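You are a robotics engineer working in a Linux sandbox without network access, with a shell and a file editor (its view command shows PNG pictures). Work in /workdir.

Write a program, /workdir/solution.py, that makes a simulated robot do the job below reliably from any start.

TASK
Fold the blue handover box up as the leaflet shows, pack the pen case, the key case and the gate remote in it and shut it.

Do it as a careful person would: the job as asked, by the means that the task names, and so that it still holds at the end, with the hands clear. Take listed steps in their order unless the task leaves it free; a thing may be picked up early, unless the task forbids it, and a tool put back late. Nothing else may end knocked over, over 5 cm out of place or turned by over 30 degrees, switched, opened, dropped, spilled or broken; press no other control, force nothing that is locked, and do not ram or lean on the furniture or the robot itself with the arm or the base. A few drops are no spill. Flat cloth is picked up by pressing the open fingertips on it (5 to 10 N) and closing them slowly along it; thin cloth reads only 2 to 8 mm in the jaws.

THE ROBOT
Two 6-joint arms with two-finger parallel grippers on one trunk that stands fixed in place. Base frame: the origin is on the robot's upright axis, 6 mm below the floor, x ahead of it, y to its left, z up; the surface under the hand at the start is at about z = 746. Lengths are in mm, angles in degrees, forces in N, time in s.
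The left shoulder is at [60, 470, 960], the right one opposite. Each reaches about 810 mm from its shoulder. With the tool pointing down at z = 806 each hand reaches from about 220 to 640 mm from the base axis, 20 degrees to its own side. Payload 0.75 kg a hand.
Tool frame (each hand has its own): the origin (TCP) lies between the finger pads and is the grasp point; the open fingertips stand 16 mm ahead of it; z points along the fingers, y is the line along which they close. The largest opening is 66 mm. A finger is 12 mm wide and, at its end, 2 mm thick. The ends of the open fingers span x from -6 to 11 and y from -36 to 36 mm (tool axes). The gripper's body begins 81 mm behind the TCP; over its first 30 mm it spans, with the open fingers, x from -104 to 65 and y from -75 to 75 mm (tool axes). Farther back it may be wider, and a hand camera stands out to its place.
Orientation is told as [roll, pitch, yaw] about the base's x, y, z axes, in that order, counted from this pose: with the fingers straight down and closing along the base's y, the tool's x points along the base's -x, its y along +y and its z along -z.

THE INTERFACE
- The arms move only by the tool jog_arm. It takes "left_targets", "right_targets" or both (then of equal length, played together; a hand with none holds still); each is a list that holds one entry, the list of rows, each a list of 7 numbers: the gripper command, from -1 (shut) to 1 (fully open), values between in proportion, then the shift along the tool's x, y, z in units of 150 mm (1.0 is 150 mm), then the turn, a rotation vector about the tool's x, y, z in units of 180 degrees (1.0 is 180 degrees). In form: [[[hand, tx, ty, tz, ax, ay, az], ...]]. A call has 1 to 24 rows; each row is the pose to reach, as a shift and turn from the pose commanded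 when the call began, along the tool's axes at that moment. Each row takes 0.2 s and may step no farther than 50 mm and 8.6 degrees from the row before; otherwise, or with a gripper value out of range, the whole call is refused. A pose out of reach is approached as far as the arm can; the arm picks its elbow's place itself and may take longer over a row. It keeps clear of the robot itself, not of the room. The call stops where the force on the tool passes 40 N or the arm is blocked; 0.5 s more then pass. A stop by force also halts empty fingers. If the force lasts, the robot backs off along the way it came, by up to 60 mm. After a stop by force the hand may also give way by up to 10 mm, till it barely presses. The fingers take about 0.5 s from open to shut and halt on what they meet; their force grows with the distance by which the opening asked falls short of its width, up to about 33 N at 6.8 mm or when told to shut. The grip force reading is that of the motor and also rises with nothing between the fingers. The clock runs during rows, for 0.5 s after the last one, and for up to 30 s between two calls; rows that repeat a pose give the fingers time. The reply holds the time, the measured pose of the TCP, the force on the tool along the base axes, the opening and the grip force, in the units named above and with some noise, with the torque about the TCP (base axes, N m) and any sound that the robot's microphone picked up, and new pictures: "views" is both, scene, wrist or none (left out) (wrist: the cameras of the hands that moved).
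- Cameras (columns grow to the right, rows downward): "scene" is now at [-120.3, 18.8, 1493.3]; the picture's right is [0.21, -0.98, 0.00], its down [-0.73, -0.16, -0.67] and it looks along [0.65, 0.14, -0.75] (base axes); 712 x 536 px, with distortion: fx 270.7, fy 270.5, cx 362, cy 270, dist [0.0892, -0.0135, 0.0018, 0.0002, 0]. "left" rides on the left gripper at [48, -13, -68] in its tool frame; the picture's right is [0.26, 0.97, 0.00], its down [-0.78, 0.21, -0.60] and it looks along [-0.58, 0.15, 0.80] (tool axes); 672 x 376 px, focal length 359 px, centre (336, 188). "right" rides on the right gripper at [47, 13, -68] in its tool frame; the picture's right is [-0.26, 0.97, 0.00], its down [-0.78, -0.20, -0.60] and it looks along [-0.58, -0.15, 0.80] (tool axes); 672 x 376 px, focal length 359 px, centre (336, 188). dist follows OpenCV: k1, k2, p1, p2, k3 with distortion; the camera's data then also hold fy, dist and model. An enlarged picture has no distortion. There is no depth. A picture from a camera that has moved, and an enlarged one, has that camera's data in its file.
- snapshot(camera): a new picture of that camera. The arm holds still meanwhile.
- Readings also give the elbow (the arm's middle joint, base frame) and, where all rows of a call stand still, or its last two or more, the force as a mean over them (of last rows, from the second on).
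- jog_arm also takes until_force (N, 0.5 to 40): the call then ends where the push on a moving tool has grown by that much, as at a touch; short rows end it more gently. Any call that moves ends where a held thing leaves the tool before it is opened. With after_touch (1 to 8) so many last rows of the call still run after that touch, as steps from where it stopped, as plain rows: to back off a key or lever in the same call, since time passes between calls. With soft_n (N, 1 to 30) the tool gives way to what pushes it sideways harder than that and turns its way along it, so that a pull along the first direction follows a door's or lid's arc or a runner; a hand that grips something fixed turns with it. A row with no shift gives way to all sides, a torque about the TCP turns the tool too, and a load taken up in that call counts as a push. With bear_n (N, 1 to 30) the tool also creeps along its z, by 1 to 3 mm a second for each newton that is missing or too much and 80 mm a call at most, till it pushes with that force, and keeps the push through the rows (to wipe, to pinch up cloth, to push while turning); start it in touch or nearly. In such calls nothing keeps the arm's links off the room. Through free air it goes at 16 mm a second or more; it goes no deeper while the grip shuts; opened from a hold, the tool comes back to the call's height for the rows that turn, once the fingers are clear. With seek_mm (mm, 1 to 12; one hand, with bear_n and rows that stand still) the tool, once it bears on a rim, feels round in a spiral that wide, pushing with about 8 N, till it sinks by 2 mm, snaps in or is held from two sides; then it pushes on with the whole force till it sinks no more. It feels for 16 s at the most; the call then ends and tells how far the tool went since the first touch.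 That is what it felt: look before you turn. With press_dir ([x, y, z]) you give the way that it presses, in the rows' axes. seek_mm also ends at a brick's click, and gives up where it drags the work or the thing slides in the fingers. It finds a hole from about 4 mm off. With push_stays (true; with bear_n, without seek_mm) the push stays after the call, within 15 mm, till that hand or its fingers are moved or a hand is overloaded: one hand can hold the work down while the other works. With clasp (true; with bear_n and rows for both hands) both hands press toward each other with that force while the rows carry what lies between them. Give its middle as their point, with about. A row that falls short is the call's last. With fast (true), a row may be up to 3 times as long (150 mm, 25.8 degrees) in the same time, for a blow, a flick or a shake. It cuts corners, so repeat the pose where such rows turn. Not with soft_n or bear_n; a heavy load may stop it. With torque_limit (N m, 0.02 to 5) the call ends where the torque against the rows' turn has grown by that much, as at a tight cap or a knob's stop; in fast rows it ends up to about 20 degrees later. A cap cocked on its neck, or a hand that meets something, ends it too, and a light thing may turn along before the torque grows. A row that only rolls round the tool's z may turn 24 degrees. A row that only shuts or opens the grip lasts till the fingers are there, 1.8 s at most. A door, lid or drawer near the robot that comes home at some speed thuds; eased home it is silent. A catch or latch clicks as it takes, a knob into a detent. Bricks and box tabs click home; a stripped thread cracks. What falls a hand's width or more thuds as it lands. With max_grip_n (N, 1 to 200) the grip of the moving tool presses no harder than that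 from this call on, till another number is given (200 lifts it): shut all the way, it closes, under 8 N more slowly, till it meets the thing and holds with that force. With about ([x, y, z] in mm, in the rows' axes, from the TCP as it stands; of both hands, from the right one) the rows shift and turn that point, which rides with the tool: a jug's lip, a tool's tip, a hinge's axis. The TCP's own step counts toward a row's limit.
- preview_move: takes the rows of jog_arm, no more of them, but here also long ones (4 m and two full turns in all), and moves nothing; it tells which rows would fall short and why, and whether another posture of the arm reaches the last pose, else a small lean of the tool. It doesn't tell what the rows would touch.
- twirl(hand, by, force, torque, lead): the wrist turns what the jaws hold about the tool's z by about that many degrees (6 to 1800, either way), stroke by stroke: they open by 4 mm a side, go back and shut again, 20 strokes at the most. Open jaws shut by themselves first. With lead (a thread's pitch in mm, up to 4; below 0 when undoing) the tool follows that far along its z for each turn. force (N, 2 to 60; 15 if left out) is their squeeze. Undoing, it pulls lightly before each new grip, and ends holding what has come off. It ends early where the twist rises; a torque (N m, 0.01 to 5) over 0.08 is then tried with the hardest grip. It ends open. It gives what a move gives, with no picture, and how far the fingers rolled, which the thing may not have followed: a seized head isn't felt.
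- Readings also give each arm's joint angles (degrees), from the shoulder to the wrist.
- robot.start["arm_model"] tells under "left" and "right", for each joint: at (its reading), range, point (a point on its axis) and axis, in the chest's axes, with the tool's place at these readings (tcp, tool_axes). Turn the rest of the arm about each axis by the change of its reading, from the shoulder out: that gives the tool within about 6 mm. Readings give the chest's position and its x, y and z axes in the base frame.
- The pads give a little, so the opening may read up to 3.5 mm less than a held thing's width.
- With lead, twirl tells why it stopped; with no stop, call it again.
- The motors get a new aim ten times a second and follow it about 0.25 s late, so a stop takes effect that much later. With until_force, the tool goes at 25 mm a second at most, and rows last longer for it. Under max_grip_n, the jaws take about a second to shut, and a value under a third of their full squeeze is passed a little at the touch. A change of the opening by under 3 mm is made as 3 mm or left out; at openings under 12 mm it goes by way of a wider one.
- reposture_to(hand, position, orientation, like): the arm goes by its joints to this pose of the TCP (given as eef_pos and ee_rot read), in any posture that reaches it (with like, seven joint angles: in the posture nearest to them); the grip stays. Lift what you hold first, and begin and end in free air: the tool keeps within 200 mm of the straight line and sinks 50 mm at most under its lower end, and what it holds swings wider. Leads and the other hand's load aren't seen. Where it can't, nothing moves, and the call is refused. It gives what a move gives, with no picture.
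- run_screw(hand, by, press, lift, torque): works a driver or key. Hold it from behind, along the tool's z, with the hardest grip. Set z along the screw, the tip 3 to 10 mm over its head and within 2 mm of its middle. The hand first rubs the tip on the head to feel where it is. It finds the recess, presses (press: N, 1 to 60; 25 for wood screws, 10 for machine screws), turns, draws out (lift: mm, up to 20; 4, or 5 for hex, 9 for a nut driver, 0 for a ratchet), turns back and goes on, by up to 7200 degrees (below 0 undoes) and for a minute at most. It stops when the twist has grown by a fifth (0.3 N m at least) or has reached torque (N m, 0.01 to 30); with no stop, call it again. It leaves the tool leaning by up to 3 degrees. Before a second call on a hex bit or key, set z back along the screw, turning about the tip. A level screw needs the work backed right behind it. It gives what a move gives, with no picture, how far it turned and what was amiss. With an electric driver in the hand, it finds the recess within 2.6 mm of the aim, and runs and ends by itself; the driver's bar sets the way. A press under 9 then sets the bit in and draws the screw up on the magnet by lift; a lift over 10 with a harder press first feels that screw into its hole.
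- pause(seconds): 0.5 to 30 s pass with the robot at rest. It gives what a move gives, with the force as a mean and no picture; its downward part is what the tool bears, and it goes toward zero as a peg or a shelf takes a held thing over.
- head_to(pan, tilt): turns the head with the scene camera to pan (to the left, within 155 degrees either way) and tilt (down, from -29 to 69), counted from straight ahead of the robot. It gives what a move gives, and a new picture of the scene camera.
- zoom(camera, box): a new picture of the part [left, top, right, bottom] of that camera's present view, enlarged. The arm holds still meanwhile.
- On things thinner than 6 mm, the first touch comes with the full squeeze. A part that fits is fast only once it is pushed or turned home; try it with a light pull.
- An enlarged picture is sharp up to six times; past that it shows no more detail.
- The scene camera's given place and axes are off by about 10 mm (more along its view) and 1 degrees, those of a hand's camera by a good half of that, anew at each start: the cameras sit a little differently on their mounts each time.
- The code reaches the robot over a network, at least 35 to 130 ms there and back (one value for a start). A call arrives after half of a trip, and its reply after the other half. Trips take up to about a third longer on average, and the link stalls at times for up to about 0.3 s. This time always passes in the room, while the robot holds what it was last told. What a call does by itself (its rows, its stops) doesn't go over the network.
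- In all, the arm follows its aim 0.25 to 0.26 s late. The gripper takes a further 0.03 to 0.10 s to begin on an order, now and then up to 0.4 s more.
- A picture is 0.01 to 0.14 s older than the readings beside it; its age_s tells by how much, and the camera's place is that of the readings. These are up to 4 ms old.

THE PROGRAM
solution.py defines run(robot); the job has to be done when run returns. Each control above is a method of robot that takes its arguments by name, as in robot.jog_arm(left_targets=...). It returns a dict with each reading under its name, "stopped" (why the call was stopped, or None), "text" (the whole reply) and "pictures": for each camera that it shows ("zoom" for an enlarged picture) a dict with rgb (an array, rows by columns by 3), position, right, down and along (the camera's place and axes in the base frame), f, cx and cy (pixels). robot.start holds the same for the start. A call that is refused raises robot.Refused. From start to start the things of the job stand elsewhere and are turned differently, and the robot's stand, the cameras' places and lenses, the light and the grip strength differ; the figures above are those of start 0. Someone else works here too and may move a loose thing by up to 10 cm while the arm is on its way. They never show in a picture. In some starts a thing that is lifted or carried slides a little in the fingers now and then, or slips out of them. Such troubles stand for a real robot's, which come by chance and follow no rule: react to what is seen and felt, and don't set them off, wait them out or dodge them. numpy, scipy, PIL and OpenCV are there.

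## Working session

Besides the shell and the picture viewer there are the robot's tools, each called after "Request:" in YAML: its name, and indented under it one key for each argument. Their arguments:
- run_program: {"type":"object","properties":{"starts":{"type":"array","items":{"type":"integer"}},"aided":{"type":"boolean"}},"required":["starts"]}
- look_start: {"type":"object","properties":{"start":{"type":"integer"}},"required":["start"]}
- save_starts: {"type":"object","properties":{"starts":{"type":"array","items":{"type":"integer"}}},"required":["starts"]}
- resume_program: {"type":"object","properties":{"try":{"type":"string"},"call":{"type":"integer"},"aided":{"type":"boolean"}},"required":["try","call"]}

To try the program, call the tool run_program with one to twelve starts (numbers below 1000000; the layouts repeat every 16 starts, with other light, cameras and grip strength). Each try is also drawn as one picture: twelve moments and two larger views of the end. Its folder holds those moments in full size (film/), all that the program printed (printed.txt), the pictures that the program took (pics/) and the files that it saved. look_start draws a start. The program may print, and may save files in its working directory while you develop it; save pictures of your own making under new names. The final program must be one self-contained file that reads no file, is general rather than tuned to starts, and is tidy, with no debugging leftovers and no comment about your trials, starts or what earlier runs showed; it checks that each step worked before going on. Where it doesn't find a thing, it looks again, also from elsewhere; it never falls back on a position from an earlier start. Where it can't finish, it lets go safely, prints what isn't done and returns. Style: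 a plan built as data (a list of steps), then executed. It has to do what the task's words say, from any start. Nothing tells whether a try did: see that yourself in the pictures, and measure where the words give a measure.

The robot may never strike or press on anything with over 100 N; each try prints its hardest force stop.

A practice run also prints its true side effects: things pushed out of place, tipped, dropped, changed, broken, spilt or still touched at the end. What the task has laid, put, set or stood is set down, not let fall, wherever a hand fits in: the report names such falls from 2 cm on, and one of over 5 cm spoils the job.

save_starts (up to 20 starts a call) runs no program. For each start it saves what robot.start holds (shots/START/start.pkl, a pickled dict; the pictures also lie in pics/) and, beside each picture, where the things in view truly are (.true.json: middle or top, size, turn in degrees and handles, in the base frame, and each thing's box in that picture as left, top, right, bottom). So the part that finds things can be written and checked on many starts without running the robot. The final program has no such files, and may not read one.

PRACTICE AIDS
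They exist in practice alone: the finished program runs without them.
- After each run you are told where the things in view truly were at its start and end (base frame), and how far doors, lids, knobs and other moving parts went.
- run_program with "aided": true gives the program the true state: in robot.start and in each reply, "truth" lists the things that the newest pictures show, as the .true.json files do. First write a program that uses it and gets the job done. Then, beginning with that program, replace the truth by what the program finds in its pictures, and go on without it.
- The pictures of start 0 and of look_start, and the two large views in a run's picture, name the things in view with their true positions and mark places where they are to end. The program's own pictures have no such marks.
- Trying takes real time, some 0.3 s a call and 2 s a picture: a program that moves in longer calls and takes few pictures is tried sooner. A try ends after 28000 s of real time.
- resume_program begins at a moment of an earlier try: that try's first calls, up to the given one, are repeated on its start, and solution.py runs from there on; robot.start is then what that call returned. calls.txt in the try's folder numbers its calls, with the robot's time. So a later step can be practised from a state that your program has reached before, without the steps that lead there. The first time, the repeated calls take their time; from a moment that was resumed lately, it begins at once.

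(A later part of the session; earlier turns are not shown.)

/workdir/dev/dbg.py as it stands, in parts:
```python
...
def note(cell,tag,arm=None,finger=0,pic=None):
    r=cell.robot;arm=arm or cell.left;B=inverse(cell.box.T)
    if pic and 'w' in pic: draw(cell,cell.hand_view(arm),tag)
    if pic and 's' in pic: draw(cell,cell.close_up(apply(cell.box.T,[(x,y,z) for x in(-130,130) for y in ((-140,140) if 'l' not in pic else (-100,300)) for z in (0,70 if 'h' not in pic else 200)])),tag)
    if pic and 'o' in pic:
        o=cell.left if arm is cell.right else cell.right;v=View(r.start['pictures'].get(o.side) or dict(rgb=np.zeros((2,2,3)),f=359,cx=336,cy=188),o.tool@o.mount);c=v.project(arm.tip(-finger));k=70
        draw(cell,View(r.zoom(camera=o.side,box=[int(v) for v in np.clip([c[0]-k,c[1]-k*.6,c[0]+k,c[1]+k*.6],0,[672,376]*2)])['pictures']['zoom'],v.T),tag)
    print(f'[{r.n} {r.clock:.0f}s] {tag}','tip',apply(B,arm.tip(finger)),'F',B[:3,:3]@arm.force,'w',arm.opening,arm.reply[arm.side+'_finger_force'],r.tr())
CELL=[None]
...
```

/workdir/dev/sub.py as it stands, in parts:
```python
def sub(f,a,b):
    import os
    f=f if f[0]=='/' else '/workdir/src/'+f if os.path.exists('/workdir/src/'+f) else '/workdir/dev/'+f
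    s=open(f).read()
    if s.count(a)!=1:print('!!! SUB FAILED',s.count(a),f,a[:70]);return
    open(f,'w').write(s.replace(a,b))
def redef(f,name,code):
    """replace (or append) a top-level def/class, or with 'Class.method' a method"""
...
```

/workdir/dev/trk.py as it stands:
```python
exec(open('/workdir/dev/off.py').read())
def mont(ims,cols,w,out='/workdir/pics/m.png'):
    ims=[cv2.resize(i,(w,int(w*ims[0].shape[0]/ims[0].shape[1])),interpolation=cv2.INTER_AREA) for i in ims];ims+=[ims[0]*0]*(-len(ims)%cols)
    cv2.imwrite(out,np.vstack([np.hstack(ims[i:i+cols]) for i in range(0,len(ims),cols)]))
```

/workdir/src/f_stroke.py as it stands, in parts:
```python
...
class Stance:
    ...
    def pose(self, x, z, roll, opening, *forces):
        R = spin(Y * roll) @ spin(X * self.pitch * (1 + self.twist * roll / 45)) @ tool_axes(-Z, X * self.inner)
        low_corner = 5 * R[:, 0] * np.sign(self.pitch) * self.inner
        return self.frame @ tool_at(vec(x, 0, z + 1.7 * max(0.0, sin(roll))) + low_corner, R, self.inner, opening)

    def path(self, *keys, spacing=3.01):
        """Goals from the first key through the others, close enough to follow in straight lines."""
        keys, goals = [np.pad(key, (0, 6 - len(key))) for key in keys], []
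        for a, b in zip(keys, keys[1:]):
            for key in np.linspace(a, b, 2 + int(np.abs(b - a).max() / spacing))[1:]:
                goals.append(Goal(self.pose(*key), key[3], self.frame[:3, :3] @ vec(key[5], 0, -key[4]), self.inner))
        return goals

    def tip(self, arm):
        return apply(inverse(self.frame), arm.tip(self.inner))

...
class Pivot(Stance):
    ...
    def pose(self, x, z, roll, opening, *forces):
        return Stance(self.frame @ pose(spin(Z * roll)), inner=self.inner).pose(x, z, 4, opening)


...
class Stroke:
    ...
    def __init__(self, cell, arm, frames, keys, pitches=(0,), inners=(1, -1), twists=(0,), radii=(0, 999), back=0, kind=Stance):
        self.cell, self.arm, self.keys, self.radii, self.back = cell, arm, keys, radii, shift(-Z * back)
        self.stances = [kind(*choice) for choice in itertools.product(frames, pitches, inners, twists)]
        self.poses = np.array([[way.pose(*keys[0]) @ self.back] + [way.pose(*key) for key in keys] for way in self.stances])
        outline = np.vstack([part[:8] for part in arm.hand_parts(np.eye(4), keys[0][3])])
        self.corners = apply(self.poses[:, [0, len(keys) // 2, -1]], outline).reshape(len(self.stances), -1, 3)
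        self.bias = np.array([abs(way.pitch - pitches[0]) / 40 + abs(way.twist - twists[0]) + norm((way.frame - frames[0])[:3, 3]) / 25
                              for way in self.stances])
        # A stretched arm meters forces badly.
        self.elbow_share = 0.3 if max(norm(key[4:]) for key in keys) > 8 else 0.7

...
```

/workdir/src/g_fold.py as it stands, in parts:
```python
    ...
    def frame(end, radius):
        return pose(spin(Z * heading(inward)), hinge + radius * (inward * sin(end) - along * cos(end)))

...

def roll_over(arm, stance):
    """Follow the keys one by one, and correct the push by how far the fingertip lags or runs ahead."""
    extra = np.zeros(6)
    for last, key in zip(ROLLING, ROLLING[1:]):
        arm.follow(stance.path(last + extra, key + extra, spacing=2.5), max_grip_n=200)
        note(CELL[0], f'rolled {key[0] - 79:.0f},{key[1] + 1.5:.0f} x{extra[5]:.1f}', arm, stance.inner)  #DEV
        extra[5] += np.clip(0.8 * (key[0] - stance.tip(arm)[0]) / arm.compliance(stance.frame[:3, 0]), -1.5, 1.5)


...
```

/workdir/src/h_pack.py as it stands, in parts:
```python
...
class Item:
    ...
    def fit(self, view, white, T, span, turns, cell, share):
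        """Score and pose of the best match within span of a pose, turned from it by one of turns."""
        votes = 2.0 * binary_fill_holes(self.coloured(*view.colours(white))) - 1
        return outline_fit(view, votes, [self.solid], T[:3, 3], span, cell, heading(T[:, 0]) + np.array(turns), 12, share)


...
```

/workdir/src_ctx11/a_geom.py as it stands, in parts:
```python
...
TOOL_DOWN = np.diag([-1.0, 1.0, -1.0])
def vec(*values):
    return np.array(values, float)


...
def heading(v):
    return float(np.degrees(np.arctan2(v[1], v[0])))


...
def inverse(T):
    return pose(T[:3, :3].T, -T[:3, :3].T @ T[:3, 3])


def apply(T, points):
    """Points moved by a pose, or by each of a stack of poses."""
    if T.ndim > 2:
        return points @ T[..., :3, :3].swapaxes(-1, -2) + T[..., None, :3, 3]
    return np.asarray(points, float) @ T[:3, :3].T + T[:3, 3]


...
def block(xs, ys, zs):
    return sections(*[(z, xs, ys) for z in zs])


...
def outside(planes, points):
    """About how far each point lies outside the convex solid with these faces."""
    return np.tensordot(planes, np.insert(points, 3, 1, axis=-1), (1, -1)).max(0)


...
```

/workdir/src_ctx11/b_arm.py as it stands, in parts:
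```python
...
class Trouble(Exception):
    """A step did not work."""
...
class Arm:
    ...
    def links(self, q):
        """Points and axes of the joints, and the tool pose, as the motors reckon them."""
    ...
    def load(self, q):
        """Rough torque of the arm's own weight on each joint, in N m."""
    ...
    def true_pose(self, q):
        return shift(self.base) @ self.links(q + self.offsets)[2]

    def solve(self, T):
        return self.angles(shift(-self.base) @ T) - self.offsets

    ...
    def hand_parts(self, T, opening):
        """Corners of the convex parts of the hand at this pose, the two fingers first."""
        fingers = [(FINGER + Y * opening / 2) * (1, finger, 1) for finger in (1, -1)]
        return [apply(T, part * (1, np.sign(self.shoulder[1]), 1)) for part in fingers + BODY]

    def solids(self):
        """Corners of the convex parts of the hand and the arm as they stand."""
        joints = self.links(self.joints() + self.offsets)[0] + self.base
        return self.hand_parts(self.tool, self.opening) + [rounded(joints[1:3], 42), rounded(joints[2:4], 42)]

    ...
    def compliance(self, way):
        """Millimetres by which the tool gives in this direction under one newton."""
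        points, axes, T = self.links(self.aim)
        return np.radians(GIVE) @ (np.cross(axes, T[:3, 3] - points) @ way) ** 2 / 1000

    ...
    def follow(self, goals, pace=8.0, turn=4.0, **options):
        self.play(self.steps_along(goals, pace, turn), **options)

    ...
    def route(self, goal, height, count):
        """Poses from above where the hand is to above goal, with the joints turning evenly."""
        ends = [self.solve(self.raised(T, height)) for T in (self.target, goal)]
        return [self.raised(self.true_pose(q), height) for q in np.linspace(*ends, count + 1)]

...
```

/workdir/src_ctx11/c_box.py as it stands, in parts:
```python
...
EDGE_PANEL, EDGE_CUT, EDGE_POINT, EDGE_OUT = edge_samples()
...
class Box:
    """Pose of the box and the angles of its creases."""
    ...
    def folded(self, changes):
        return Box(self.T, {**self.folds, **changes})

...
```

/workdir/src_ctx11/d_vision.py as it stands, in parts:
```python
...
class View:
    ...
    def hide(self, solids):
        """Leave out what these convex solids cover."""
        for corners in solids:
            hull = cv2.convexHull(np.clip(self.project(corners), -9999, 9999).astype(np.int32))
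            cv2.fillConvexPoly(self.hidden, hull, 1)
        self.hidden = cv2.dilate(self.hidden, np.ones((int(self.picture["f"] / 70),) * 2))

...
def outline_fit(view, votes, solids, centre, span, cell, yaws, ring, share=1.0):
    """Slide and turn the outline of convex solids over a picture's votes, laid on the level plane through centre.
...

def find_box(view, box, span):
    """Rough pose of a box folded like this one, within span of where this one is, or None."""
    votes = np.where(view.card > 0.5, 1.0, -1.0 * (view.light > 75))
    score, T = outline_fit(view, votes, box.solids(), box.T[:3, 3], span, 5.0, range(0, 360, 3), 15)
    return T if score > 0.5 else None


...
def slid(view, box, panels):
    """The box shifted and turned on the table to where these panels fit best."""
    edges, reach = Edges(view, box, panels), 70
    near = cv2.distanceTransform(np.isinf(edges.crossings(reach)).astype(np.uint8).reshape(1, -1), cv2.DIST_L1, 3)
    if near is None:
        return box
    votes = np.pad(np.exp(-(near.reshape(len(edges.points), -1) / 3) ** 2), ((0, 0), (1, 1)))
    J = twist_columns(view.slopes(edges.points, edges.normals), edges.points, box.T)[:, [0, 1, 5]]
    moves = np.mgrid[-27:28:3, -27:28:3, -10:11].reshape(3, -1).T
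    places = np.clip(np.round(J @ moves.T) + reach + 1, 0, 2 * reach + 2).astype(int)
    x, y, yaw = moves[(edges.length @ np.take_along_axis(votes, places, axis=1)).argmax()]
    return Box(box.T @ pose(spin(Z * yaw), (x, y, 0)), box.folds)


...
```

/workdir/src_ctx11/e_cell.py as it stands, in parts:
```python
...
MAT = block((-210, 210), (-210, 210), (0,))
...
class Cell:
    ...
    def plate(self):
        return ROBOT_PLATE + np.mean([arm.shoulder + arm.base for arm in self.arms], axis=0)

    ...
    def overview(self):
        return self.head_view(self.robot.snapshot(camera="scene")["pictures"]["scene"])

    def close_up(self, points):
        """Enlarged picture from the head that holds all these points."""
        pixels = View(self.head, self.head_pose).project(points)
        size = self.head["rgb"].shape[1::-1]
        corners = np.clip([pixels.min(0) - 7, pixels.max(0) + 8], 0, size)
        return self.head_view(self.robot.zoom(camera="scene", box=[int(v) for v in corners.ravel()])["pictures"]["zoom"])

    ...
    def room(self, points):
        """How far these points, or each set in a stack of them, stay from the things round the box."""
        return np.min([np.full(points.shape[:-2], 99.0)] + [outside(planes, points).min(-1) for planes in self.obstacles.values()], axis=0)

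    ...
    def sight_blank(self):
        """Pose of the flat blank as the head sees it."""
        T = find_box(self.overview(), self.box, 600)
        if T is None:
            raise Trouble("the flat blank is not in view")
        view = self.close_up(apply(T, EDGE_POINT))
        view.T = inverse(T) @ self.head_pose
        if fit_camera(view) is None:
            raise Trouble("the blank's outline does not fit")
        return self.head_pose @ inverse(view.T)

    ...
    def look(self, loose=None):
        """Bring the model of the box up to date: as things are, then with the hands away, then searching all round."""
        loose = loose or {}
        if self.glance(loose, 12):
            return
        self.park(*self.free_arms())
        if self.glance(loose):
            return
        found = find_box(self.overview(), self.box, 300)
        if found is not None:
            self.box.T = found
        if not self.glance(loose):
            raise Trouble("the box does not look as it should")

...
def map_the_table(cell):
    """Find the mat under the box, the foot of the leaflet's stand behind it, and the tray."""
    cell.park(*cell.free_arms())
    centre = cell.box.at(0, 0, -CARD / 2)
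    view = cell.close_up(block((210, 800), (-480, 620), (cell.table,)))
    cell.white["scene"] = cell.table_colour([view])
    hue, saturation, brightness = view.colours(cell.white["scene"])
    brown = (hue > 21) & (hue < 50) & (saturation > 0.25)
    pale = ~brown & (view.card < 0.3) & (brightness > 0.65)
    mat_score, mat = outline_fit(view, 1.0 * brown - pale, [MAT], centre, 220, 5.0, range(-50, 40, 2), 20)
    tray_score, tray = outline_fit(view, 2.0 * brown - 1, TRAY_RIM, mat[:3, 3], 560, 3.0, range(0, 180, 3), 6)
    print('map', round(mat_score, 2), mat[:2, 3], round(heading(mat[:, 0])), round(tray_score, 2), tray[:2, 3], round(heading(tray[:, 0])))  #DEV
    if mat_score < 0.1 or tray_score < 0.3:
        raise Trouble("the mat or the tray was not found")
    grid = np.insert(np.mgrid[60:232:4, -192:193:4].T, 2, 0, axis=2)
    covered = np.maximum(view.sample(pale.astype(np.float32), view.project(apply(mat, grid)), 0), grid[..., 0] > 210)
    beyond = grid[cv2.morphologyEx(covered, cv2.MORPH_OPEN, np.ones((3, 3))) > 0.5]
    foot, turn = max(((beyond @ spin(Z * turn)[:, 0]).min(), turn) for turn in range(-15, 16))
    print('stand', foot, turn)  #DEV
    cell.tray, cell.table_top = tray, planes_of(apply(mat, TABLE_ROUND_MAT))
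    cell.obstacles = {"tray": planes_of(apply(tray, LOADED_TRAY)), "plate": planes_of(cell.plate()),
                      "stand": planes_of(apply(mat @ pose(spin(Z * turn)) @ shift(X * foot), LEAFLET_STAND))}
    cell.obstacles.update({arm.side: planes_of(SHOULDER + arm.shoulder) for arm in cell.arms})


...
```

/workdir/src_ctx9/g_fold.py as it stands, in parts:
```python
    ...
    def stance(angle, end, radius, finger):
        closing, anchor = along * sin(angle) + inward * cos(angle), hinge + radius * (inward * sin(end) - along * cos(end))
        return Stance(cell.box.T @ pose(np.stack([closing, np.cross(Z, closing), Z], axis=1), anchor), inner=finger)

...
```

```bash
cd /workdir && cat > dev/pinch.py <<'E'
import re,sys,glob
for pat in sys.argv[1:]:
  for d in sorted(glob.glob(f'/workdir/runs/{pat}/log.txt')):
    t=open(d).read();out=[]
    for m in re.finditer(r'^== (\d+)|pinched (\S+) tip \[([^\]]*)\] F \[([^\]]*)\] w (\S+) (\S+)|held (\S+) tip \[([^\]]*)\] F \[([^\]]*)\] w (\S+) (\S+)|(passed its limit)|\] (over) ',t,re.M):
        if m[1]:
            if m[1] in'46':out.append('\n   '+'LR'[m[1]=='6']+':')
            if int(m[1])>7:break
        elif m[2]:
            p=list(map(float,m[3].split()));F=list(map(float,m[4].split()))
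            out.append(f"({m[2]} x{94-abs(p[0]):.0f} z{p[2]:.1f} w{float(m[5])-94+abs(p[0]):.1f} g{float(m[6]):.0f}")
        elif m[7]:out[-1]+=(' OK)' if float(m[11])>2 else ' --)')
        elif m[12]:out.append('STOP')
        else:out.append('over')
    print(d.split('/')[-2],' '.join(out))
E
python3 dev/pinch.py '088*' '084*' | cut -c1-1100; grep -h calib runs/088_start*/log.txt | cut -c1-120
```

```text
088_start1 
   L: (-1.9 x2 z1.7 w52.8 g15 OK) (0.2 x4 z1.8 w51.1 g16 OK) (0.3 x-1 z1.9 w42.4 g7 --) over 
   R: (-2.3 x2 z1.9 w51.1 g16 OK) (-2.7 x3 z1.9 w51.1 g16 OK) (0.2 x4 z2.0 w49.4 g16 OK) (0.2 x4 z1.9 w39.1 g6 --) over
088_start10 
   L: (-2.4 x7 z1.8 w50.6 g15 --) (-2.4 x4 z1.6 w50.7 g18 --) (-2.5 x4 z1.8 w50.6 g12 --) (-2.5 x5 z1.8 w50.7 g15 --) (-2.4 x-0 z1.8 w51.3 g12 --) (-2.6 x5 z1.8 w50.4 g12 --) (-2.6 x5 z1.7 w50.6 g15 --) (-2.5 x-0 z1.7 w51.4 g13 --) (-2.3 x5 z1.8 w50.9 g13 STOP (-2.4 x4 z1.5 w51.0 g15 --) (-2.6 x1 z1.6 w51.3 g16 --) (-2.4 x5 z1.6 w50.7 g12 OK) (-2.9 x3 z1.6 w50.7 g12 OK) (0.2 x6 z1.6 w49.7 g12 OK) (-0.1 x3 z1.9 w38.1 g6 --) over 
   R: (-2.4 x6 z1.3 w49.9 g14 --) (-2.7 x2 z1.2 w50.2 g13 --) (-2.7 x3 z1.4 w49.9 g12 --) (-2.4 x3 z1.0 w50.3 g19 --) (-2.7 x1 z1.2 w50.2 g13 --) (-2.6 x1 z1.5 w50.2 g12 --) STOP (-2.9 x5 z1.2 w50.4 g15 --) (-2.5 x2 z1.1 w50.8 g19 --) (-2.8 x4 z1.2 w50.2 g6 --) (-2.4 x4 z1.2 w50.0 g16 --) (-2.8 x3 z1.7 w50.6 g19 OK) (-2.6 x4 z1.0 w50.6 g18 OK) (0.4 x5 z1.3 w49.7 g18 OK) (0.3 x2 z1.3 w37.7 g6 --) over
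088_start14 
   L: (-2.1 x2 z1.8 w53.8 g16 OK) (0.4 x3 z1.5 w53.3 g16 STOP (0.5 x4 z1.7 w52.2 g15 OK) over 
   R: (-2.5 x4 z1.1 w50.3 g15 OK) (-2.5 x2 z1.4 w51.1 g16 OK) (0.5 x4 z1.5 w49.6 g16 OK) (0.3 x2 z1.4 w42.5 g11 --) over
088_start2 
   L: (-2.7 x5 z2.8 w52.4 g16 OK) (0.2 x4 z2.8 w52.0 g16 OK) (0.0 x4 z2.8 w51.2 g16 OK) (0.3 x4 z2.7 w43.5 g12 OK) over 
   R: (-2.3 x3 z2.2 w50.9 g16 --) (-2.4 x3 z2.3 w51.3 g17 --) (-2.7 x4 z2.2 w50.4 g12 OK) (-2.7 x2 z2.3 w50.1 g13 OK) (0.3 x5 z2.5 w49.6 g12 OK) (0.2 x4 z2.4 w43.5 g12 --) over
088_start5 
   L: (-2.1 x4 z3.0 w51.8 g15 OK) (0.3 x4 z2.9 w51.1 g15 OK) (0.3 x5 z3.0 w50.3 g16 OK) (0.2 x2 z2.7 w38.1 g7 --) over 
   R: (-2.8 x4 z2.1 w50.8 g14 OK) (-2.7 x3 z2.1 w50.6 g16 OK) (0.3 x6 z2.3 w49.6 g16 OK) (-0.2 x5 z2.1 w37.2 g7 --) over
088_start6 
   L: (-2.5 x3 z1.2 w51.3 g15 OK) (-0.0 x4 z1.3 w51.2 g15 OK) (0.3 x1 z1.5 w50.9 g12 OK) (-0.0 x2 z1.1 w43.3 g13 --) over 
   R: (-2.5 x2 z0.8 w50.3 g19 --) (-2.3 x1 z0.6 w51.2 g15 --) (-2.7 x3 z0.8 w50.8 g13 --) (-2.5 x2 z0.8 w50.9 g16 --) (-2.2 x0 z0.8 w51.0 g13 OK) (-2.3 x4 z0.9 w51.5 g20 --) (-2.6 x5 z0.8 w50.5 g12 OK) (0.5 x5 z0.8 w50.3 g12 OK) (0.5 x6 z0.9 w44.8 g12 OK) over
088_start7 
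   L: (-2.4 x3 z1.5 w50.5 g16 OK) (-2.6 x4 z1.5 w50.8 g17 OK) (-0.0 x4 z1.3 w49.2 g17 OK) STOP over 
   R: (-2.5 x3 z2.2 w50.0 g12 OK) (-2.4 x5 z2.0 w50.8 g16 OK) (0.7 x5 z2.2 w50.3 g17 OK) (0.4 x4 z2.2 w44.2 g14 OK) over
088_start8 
   L: (-2.6 x4 z1.6 w50.9 g15 OK) (0.0 x6 z1.5 w50.0 g15 OK) (-0.0 x6 z1.7 w49.0 g15 OK) (0.2 x4 z1.9 w39.9 g12 OK) over 
   R: (-2.7 x1 z2.3 w52.0 g16 OK) (-2.6 x2 z2.1 w51.9 g15 OK) (0.1 x5 z2.1 w50.4 g15 OK) (0.4 x1 z2.3 w41.1 g11 --) over
084_start0 
   L: (-2.4 x3 z2.1 w51.7 g9 OK) (0.1 x5 z2.1 w50.5 g13 OK) (0.6 x3 z2.1 w50.3 g12 OK) over 
   R: (-2.4 x2 z2.1 w50.6 g12 OK) (-2.5 x2 z2.2 w51.3 g13 OK) (0.2 x6 z2.4 w50.3 g13 OK) (0.2 x3 z2.2 w45.1 g13 --) STOP
084_start3 
   L: (-2.4 x5 z2.2 w50.5 g13 --) (-2.5 x2 z2.2 w51.0 g12 --) STOP (-2.5 x5 z2.5 w50.2 g13 --) (-2.4 x5 z2.3 w51.0 g13 --) (-2.3 x4 z2.5 w50.5 g12 --) (-2.3 x5 z2.4 w50.4 g13 --) (-2.2 x6 z2.2 w50.5 g12 --) (-2.5 x3 z2.1 w51.0 g13 --) (-2.6 x5 z2.3 w49.8 g13 --) (-2.7 x4 z2.5 w51.3 g13 --) (-2.6 x4 z2.6 w50.0 g13 STOP (-2.5 x6 z2.6 w50.1 g13 OK) (0.4 x3 z2.4 w51.1 g13 OK) (0.3 x6 z2.6 w50.4 g13 OK) (0.3 x4 z2.6 w45.2 g16 OK) STOP 
   R: (-2.6 x1 z3.8 w51.7 g13 OK) (-2.7 x3 z3.6 w50.3 g12 OK) (-0.1 x5 z3.5 w50.2 g12 OK) (-0.1 x5 z3.7 w44.9 g16 --) STOP over
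084_start4 
   L: (-2.5 x1 z1.8 w52.6 g17 OK) (-2.4 x2 z1.9 w53.5 g13 OK) (0.3 x3 z1.8 w50.9 g14 OK) over 
   R: (-2.4 x4 z1.7 w51.2 g14 OK) (-2.7 x5 z1.8 w50.6 g13 OK) (0.3 x6 z1.6 w50.0 g14 OK) (0.1 x5 z1.6 w37.7 g7 --) over
084_start5 
   L: (-2.5 x3 z3.2 w51.8 g13 OK) (-0.1 x5 z3.2 w50.2 g12 OK) (0.1 x5 z3.3 w49.3 g12 OK) (0.1 x4 z3.3 w39.1 g8 --) over 
   R: (-2.5 x5 z2.5 w51.9 g12 OK) (0.7 x7 z2.3 w51.5 g13 OK) (0.4 x6 z2.5 w51.2 g13 OK) (0.4 x6 z2.7 w45.9 g12 OK) over
== 2 calibrate the left hand
calib left 7 7 [-0.7 -0.3  0.2  0.4 -0.1  4.9] [ 9.  -2.7  4.1] [1.  1.6 0.8 2.1 0.6 1.4 2.2]
== 3 calibrate the right hand
calib right 7 7 [-0.7  0.1  0.7 -1.4  0.8  6.6] [-0.6  3.8  7.9] [1.  6.1 2.1 0.8 3.3 4.  3. ]
== 2 calibrate the left hand
calib left 6 6 [-1.4 -0.1  0.4  2.3  0.6  2.5] [19.  -9.3 -1.4] [1.2 1.6 2.4 0.5 1.7 1. ]
== 3 calibrate the right hand
calib right 7 7 [-1.7 -0.6  0.4  2.8  0.   2. ] [ 2.6 -7.7 -3.8] [1.2 1.6 1.3 0.8 1.6 0.8 2.6]
== 2 calibrate the left hand
calib left 7 7 [-0.5 -0.   0.1 -0.3  1.5 -0.7] [  8.3  -8.3 -13.9] [1.1 1.7 2.6 1.5 0.4 2.1 1.6]
== 3 calibrate the right hand
calib right 7 7 [-0.5 -0.3  0.2 -0.5  1.4 -2.9] [ -2.6  -6.  -14.5] [1.4 1.5 1.3 1.5 1.  3.  3.1]
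== 2 calibrate the left hand
calib left 7 7 [-0.6 -0.2  0.3  0.5 -1.3  1.9] [-9.9  4.8  9.1] [2.2 1.1 2.1 1.1 1.9 3.8 1.4]
== 3 calibrate the right hand
calib right 7 7 [ 0.7 -0.1  1.2 -5.5  0.3 -0.6] [-13.4  12.8  11.5] [1.2 1.3 1.1 1.9 1.2 2.4 2. ]
== 2 calibrate the left hand
calib left 5 5 [-0.5  0.3 -0.4  1.9 -0.7  2.3] [ -1.2   4.1 -12.5] [1.2 1.4 0.8 1.8 4.6]
== 3 calibrate the right hand
calib right 7 7 [-0.6  0.7 -0.  -0.2  1.1 -1.8] [-1.2  9.  -7.9] [1.1 4.8 2.9 1.3 2.1 3.5 1.1]
== 2 calibrate the left hand
calib left 7 7 [-1.4 -0.   0.2  4.2  2.8  3.8] [ 10.5 -13.9   7.4] [1.8 2.8 1.9 1.8 1.  5.9 2.5]
== 3 calibrate the right hand
calib right 7 7 [-1.4 -0.2  0.4  1.8  2.1  0.2] [-2.9 -7.9  8.9] [0.9 2.  3.1 1.2 1.6 2.2 2.6]
== 2 calibrate the left hand
calib left 7 7 [-1.  -0.1 -0.2  3.4 -0.8 -0.5] [ 2.   8.4 12.4] [1.7 2.3 1.5 2.  1.5 2.2 3.4]
== 3 calibrate the right hand
calib right 6 6 [-0.6 -0.6  0.4  2.5 -0.3  0.6] [ 9.4 11.  13.2] [0.7 1.5 1.4 1.  1.2 1.4]
== 2 calibrate the left hand
calib left 7 7 [-0.3  0.2 -0.   2.2  2.5 -2.7] [ 18.1 -14.9   3.5] [1.6 1.1 2.8 1.3 2.6 3.2 0.9]
== 3 calibrate the right hand
calib right 7 7 [ 0.4 -0.6  0.8 -1.6  1.2 -1.5] [15.5 -7.6  1.4] [1.  0.9 1.  1.9 1.1 1.6 2.4]
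```

```bash
cd /workdir && cp -r src src_ctx12 && cat dev/sim.py | head -30 && sed -n 575,578p runs/088_start2/calls.txt | cut -c1-200 && cat > /tmp/t1.py <<'E'
exec(open('/workdir/dev/sim.py').read())
L=[];f=open('/workdir/runs/088_start2/servo.pkl','rb')
try:
    while 1:L.append(pickle.load(f))
except EOFError:pass
class R:n=0;folds={};things={};start={}
c=load(R(),'088_start2/state_21.pkl');a=c.right
for e in L:
    if 572<=e['n']<=578:
        T=a.true_pose(e['q']);print(e['n'],e['side'],e['q'],T[:3,3],T[:3,2],T[:3,0],[p[:,0].min().round() for p in a.hand_parts(T,46)],[p[:,2].min().round() for p in a.hand_parts(T,46)])
e=[e for e in L if e['n']==575][0];a.aim=e['aim']
rest = pose(TOOL_DOWN, a.shoulder + vec(250, np.sign(a.shoulder[1]) * 60, 110))
print(c.plate().min(0),c.plate().max(0))
for h in (70,95,120):
  print(h)
  for T in a.route(rest,c.table+h,8):
    P=np.vstack(a.hand_parts(T,66));k=outside(c.obstacles['plate'],P).argmin();print(a.solve(T).round(),T[:3,3].round(),P[k].round(),round(c.room(P)),a.links(a.solve(T))[0][3].round())
E
python3 /tmp/t1.py
```

```text
# offline cell from runs/082 scene data
exec(open('/workdir/dev/trk.py').read())
def scene(n):
    d=pickle.load(open(sorted(glob.glob(f'/workdir/runs/*_start{n}/scene.pkl'))[-1],'rb'));c=Cell(fake(n));c.head_pose=d['T'];c.box=Box(d['box']);c.table=d['table'];c.d=d
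    b=d['things']['blue handover box'];c.W=d['box']@inverse(pose(spin(Z*b['yaw']),b['centre']))
    for a in c.arms:a.base=d['box'][:3,3]-b['centre']
    c.park=lambda *a:0;c.close_up=lambda p:View(d['w'],d['T']);return c
575 1341.3 s jog_arm
576 1343.9 s jog_arm
577 1344.0 s zoom
578 1345.0 s jog_arm
572 right [ 65.7  46.6  59.7 -14.5  62.5 -84.5] [334.8  51.9 858.7] [ 0.4  0.  -0.9] [ 0.9 -0.4  0.3] [np.float64(299.0), np.float64(273.0), np.float64(256.0), np.float64(206.0), np.float64(183.0), np.float64(329.0)] [np.float64(848.0), np.float64(839.0), np.float64(906.0), np.float64(923.0), np.float64(915.0), np.float64(927.0)]
573 right [  70.1   52.4   56.1  -22.2   60.5 -104. ] [318.9  79.6 829.7] [ 0.4  0.1 -0.9] [0.9 0.1 0.5] [np.float64(260.0), np.float64(270.0), np.float64(245.0), np.float64(175.0), np.float64(157.0), np.float64(313.0)] [np.float64(815.0), np.float64(815.0), np.float64(884.0), np.float64(892.0), np.float64(871.0), np.float64(905.0)]
574 right [  70.1   52.4   56.2  -22.2   60.5 -104. ] [318.8  79.5 829.6] [ 0.4  0.1 -0.9] [0.9 0.1 0.5] [np.float64(260.0), np.float64(270.0), np.float64(245.0), np.float64(175.0), np.float64(157.0), np.float64(313.0)] [np.float64(815.0), np.float64(815.0), np.float64(884.0), np.float64(892.0), np.float64(871.0), np.float64(905.0)]
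575 right [  70.1   52.5   55.9  -22.4   60.8 -104.2] [319.5  79.3 830.1] [ 0.5  0.1 -0.9] [0.9 0.1 0.5] [np.float64(261.0), np.float64(271.0), np.float64(246.0), np.float64(175.0), np.float64(158.0), np.float64(313.0)] [np.float64(816.0), np.float64(816.0), np.float64(884.0), np.float64(892.0), np.float64(871.0), np.float64(905.0)]
576 right [  70.2   58.5   56.1  -24.6   55.5 -100.6] [320.   79.5 771.2] [ 0.5  0.1 -0.9] [0.9 0.1 0.5] [np.float64(261.0), np.float64(271.0), np.float64(246.0), np.float64(175.0), np.float64(158.0), np.float64(313.0)] [np.float64(757.0), np.float64(757.0), np.float64(825.0), np.float64(832.0), np.float64(811.0), np.float64(846.0)]
578 right [  69.5   58.4   56.1  -24.7   55.4 -100.5] [326.5  76.5 771.5] [ 0.5  0.  -0.9] [0.9 0.1 0.5] [np.float64(268.0), np.float64(277.0), np.float64(253.0), np.float64(181.0), np.float64(164.0), np.float64(320.0)] [np.float64(757.0), np.float64(757.0), np.float64(825.0), np.float64(833.0), np.float64(811.0), np.float64(847.0)]
[ -31.6 -591.3  785.4] [170.4 608.7 860.4]
70
[  70.   52.   56.  -22.   61. -104.] [319.  80. 832.] [183.  40. 873.] 23 [ 250.   56. 1003.]
[ 59.  44.  62. -19.  64. -93.] [396.   1. 878.] [257.  14. 925.] 75 [ 335.   -6. 1054.]
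[ 49.  35.  68. -15.  68. -82.] [448. -91. 920.] [327. -29. 976.] 99 [ 399.  -85. 1100.]
[ 38.  27.  75. -12.  71. -71.] [ 475. -188.  959.] [ 374. -186. 1035.] 99 [ 441. -175. 1142.]
[ 27.  18.  81.  -8.  75. -60.] [ 477. -283.  992.] [ 390. -295. 1052.] 99 [ 457. -267. 1179.]
[ 16.  10.  87.  -5.  78. -48.] [ 457. -369. 1020.] [ 392. -363. 1058.] 99 [ 450. -357. 1210.]
[  5.   1.  94.  -1.  82. -37.] [ 418. -441. 1043.] [ 372. -417. 1053.] 99 [ 422. -436. 1235.]
[ -5.  -8. 100.   2.  85. -26.] [ 367. -496. 1059.] [ 355. -464. 1041.] 99 [ 378. -500. 1253.]
[-16. -16. 106.   5.  89. -15.] [ 310. -530. 1070.] [ 310. -563. 1054.] 99 [ 323. -546. 1264.]
95
[  70.   50.   55.  -21.   64. -106.] [319.  80. 857.] [183.  40. 898.] 48 [ 250.   56. 1028.]
[ 59.  42.  61. -18.  67. -94.] [395.  -0. 899.] [255.  12. 946.] 96 [ 334.   -8. 1075.]
[ 49.  34.  68. -15.  70. -83.] [446. -92. 938.] [324. -31. 994.] 99 [ 398.  -87. 1118.]
[ 38.  25.  74. -11.  73. -72.] [ 473. -189.  972.] [ 379. -192. 1022.] 99 [ 438. -177. 1156.]
[ 27.  17.  80.  -8.  76. -60.] [ 474. -284. 1002.] [ 387. -253. 1055.] 99 [ 454. -269. 1190.]
[ 16.   9.  87.  -5.  79. -49.] [ 454. -369. 1027.] [ 389. -364. 1066.] 99 [ 447. -357. 1217.]
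[  5.   1.  93.  -1.  82. -38.] [ 416. -441. 1047.] [ 386. -425. 1028.] 99 [ 420. -436. 1239.]
[ -5.  -8. 100.   2.  85. -26.] [ 366. -495. 1061.] [ 353. -464. 1043.] 99 [ 377. -500. 1255.]
[-16. -16. 106.   5.  89. -15.] [ 310. -530. 1070.] [ 310. -563. 1054.] 99 [ 323. -546. 1264.]
120
[  70.   49.   53.  -21.   67. -107.] [319.  80. 882.] [183.  40. 923.] 73 [ 249.   55. 1053.]
[ 59.  41.  60. -18.  69. -96.] [394.  -1. 920.] [254.  11. 968.] 99 [ 333.   -9. 1096.]
[ 49.  32.  66. -14.  72. -84.] [444. -93. 955.] [ 322.  -33. 1012.] 99 [ 396.  -89. 1136.]
[ 38.  24.  73. -11.  75. -73.] [ 470. -190.  986.] [ 377. -193. 1037.] 99 [ 436. -179. 1171.]
[ 27.  16.  80.  -8.  78. -61.] [ 472. -284. 1013.] [ 385. -254. 1066.] 99 [ 452. -270. 1201.]
[ 16.   8.  86.  -4.  80. -50.] [ 452. -369. 1035.] [ 399. -364. 1045.] 99 [ 445. -358. 1225.]
[  5.   0.  93.  -1.  83. -38.] [ 415. -441. 1052.] [ 384. -425. 1032.] 99 [ 418. -436. 1244.]
[ -5.  -8. 100.   2.  86. -26.] [ 365. -495. 1064.] [ 353. -464. 1046.] 99 [ 376. -500. 1257.]
[-16. -16. 106.   5.  89. -15.] [ 310. -530. 1070.] [ 310. -563. 1054.] 99 [ 323. -546. 1264.]
```

```bash
cd /workdir && bash dev/ed.sh <<'E'
sub('f_stroke.py',"self.poses[:, [0, len(keys) // 2, -1]]","self.poses[:, [0, (len(keys) + 1) // 2, -1]]")
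sub('d_vision.py',"np.exp(-(near.reshape(len(edges.points), -1) / 3) ** 2)","np.exp(-(np.minimum(near, 15).reshape(len(edges.points), -1) / 3) ** 2)")
redef('d_vision.py','find_box','''
def find_box(view, boxes, span):
    """Of these ways for the box to be folded, the one that fits best within span of where it was, roughly placed; or None."""
    votes = np.where(view.card > 0.5, 1.0, -1.0 * (view.light > 75))
    fits = [(*outline_fit(view, votes, box.solids(), box.T[:3, 3], span, 5.0, range(0, 360, 3), 15), box.folds) for box in boxes]
    score, T, folds = max(fits, key=lambda fit: fit[0])
    return Box(T, folds) if score > 0.5 else None
''')
sub('e_cell.py','''        T = find_box(self.overview(), self.box, 600)
        if T is None:
            raise Trouble("the flat blank is not in view")
        view = self.close_up(apply(T, EDGE_POINT))
        view.T = inverse(T) @ self.head_pose
''','''        found = find_box(self.overview(), [self.box], 600)
        if found is None:
            raise Trouble("the flat blank is not in view")
        view = self.close_up(apply(found.T, EDGE_POINT))
        view.T = inverse(found.T) @ self.head_pose
''')
sub('e_cell.py','''        found = find_box(self.overview(), self.box, 300)
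        if found is not None:
            self.box.T = found
''','''        guesses = [self.box.folded({name: np.quantile(angles, share) for name, angles in loose.items()}) for share in (0.1, 0.3, 0.5) if loose]
        self.box = find_box(self.overview(), [self.box] + guesses, 350) or self.box
''')
sub('e_cell.py','''    grid = np.insert(np.mgrid[60:232:4''','''    # The stand may cover the mat's far edge, so the mat is fitted again without it.
    view.hide([apply(mat, block((120, 330), (-330, 330), (0,)))])
    mat = outline_fit(view, 1.0 * brown - pale, [MAT], apply(mat, X * 25), 30, 5.0, heading(mat[:, 0]) + np.arange(-4, 5), 20)[1]
    print('mat', mat[:2, 3], round(heading(mat[:, 0])))  #DEV
    grid = np.insert(np.mgrid[60:232:4''')
# lock front
redef('g_fold.py','roll_over','''
def roll_over(arm, stance, keys):
    """Follow the keys one by one, and correct the push by how far the fingertip lags or runs ahead."""
    extra = np.zeros(6)
    for last, key in zip(keys, keys[1:]):
        arm.follow(stance.path(last + extra, key + extra, spacing=2.5), max_grip_n=200)
        note(CELL[0], f'rolled {key[0] - 79:.0f},{key[1] + 1.5:.0f} x{extra[5]:.1f}', arm, stance.inner)  #DEV
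        lag = (key[0] - stance.tip(arm)[0]) / arm.compliance(stance.frame[:3, 0])
        extra[5] = max(-1.5, extra[5] + np.clip(0.8 * lag, -1.5, 1.5))
''')
E
dev/lg.sh 088_start6 15 15 | sed -n 49,66p | cut -c1-150
```

```text
[589] rolled -44,70 x-2.5 tip [-12.8 -46.8 69.7] F [-3.6 -6.1 2.6] w 54.2 0.6 L=86.1 F=75.7
[590] rolled -40,54 x-1.8 tip [-14.8 -46.6 47.2] F [-5.4 -4.5 9.8] w 51.6 1.6 L=89.9 R=89.8 LF=89.3 RF=89.0 F=69.3 T=45.6 I=74.8
[591] rolled -39,43 x-0.4 tip [-14.8 -43.1 42.3] F [-4.5 -5.8 11.4] w 45.4 5.8 L=91.6 R=91.5 LF=94.7 RF=94.5 F=75.5 T=38.3 I=85.1
[592] rolled -43,33 x0.5 tip [-14.4 -43.4 38.4] F [-6.7 -9.6 14.2] w 41.5 10.6 R=90.5 RF=89.1 F=79.7 T=22.4 I=104.3
[593] rolled -52,23 x0.6 tip [-14.4 -45.1 34.4] F [-3.7 -6.5 12.5] w 36.0 27.1 R=88.9 F=85.0 T=6.9 I=123.3
 TXT 594 stopped in row 2 (right hand): the held thing left the tool
[596] rolled -64,17 x-0.9 tip [-19.6 -65.2 13.3] F [-5. -5.5 2.5] w 18.0 0.4 L=88.8 LF=89.6 F=89.3 T=60.5 I=108.5
[597] rolled -73,16 x-0.8 tip [-19.4 -71.9 12.9] F [-1.1 0.2 1.2] w 10.1 2.7 T=64.1 I=114.4
[598] clamp tip [-19.4 -77.4 12.9] F [-3. -4.5 0.5] w 8.2 27.6 F=90.2
[600] rocked 8 tip [-21.5 -77.4 11.3] F [-0.8 -2.3 5.] w 8.2 26.5 
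[601] rocked 14 tip [-22.8 -77.4 8.3] F [0.8 -2.2 8.9] w 8.2 27.2 T=65.6
[602] rocked 20 tip [-25.6 -77.5 4.4] F [1.3 -0.1 13.9] w 8.4 27.5 T=67.6 I=112.4
[605] opened tip [-26. -77.1 4.6] F [-0.4 -0.7 1.4] w 26.4 0.8 F=89.1 T=64.4 I=104.2
[613] top tip [-16.4 -73. 54.4] F [6.2 4.1 24.5] w 0.0 26.0 L=90.4 R=90.4 LF=87.5 RF=87.5 F=49.4 T=39.9 I=82.8
[624] look 452/513 [378. 112.] 11 F=49.1(49.2) T=41.3(36.8) I=67.8(70.1)
While trying to roll the inner wall over into its slots: the front wall has not locked
[625] trouble tip [4.4 38.4 65.7] F [0.2 0.2 -4.3] w 0.0 25.3 L=86.1 R=86.1 LF=86.5 RF=83.8 T=36.8 I=70.1
[631] look 567/640 [378. 112.] 11 F=46.5 T=62.7 I=47.0
```

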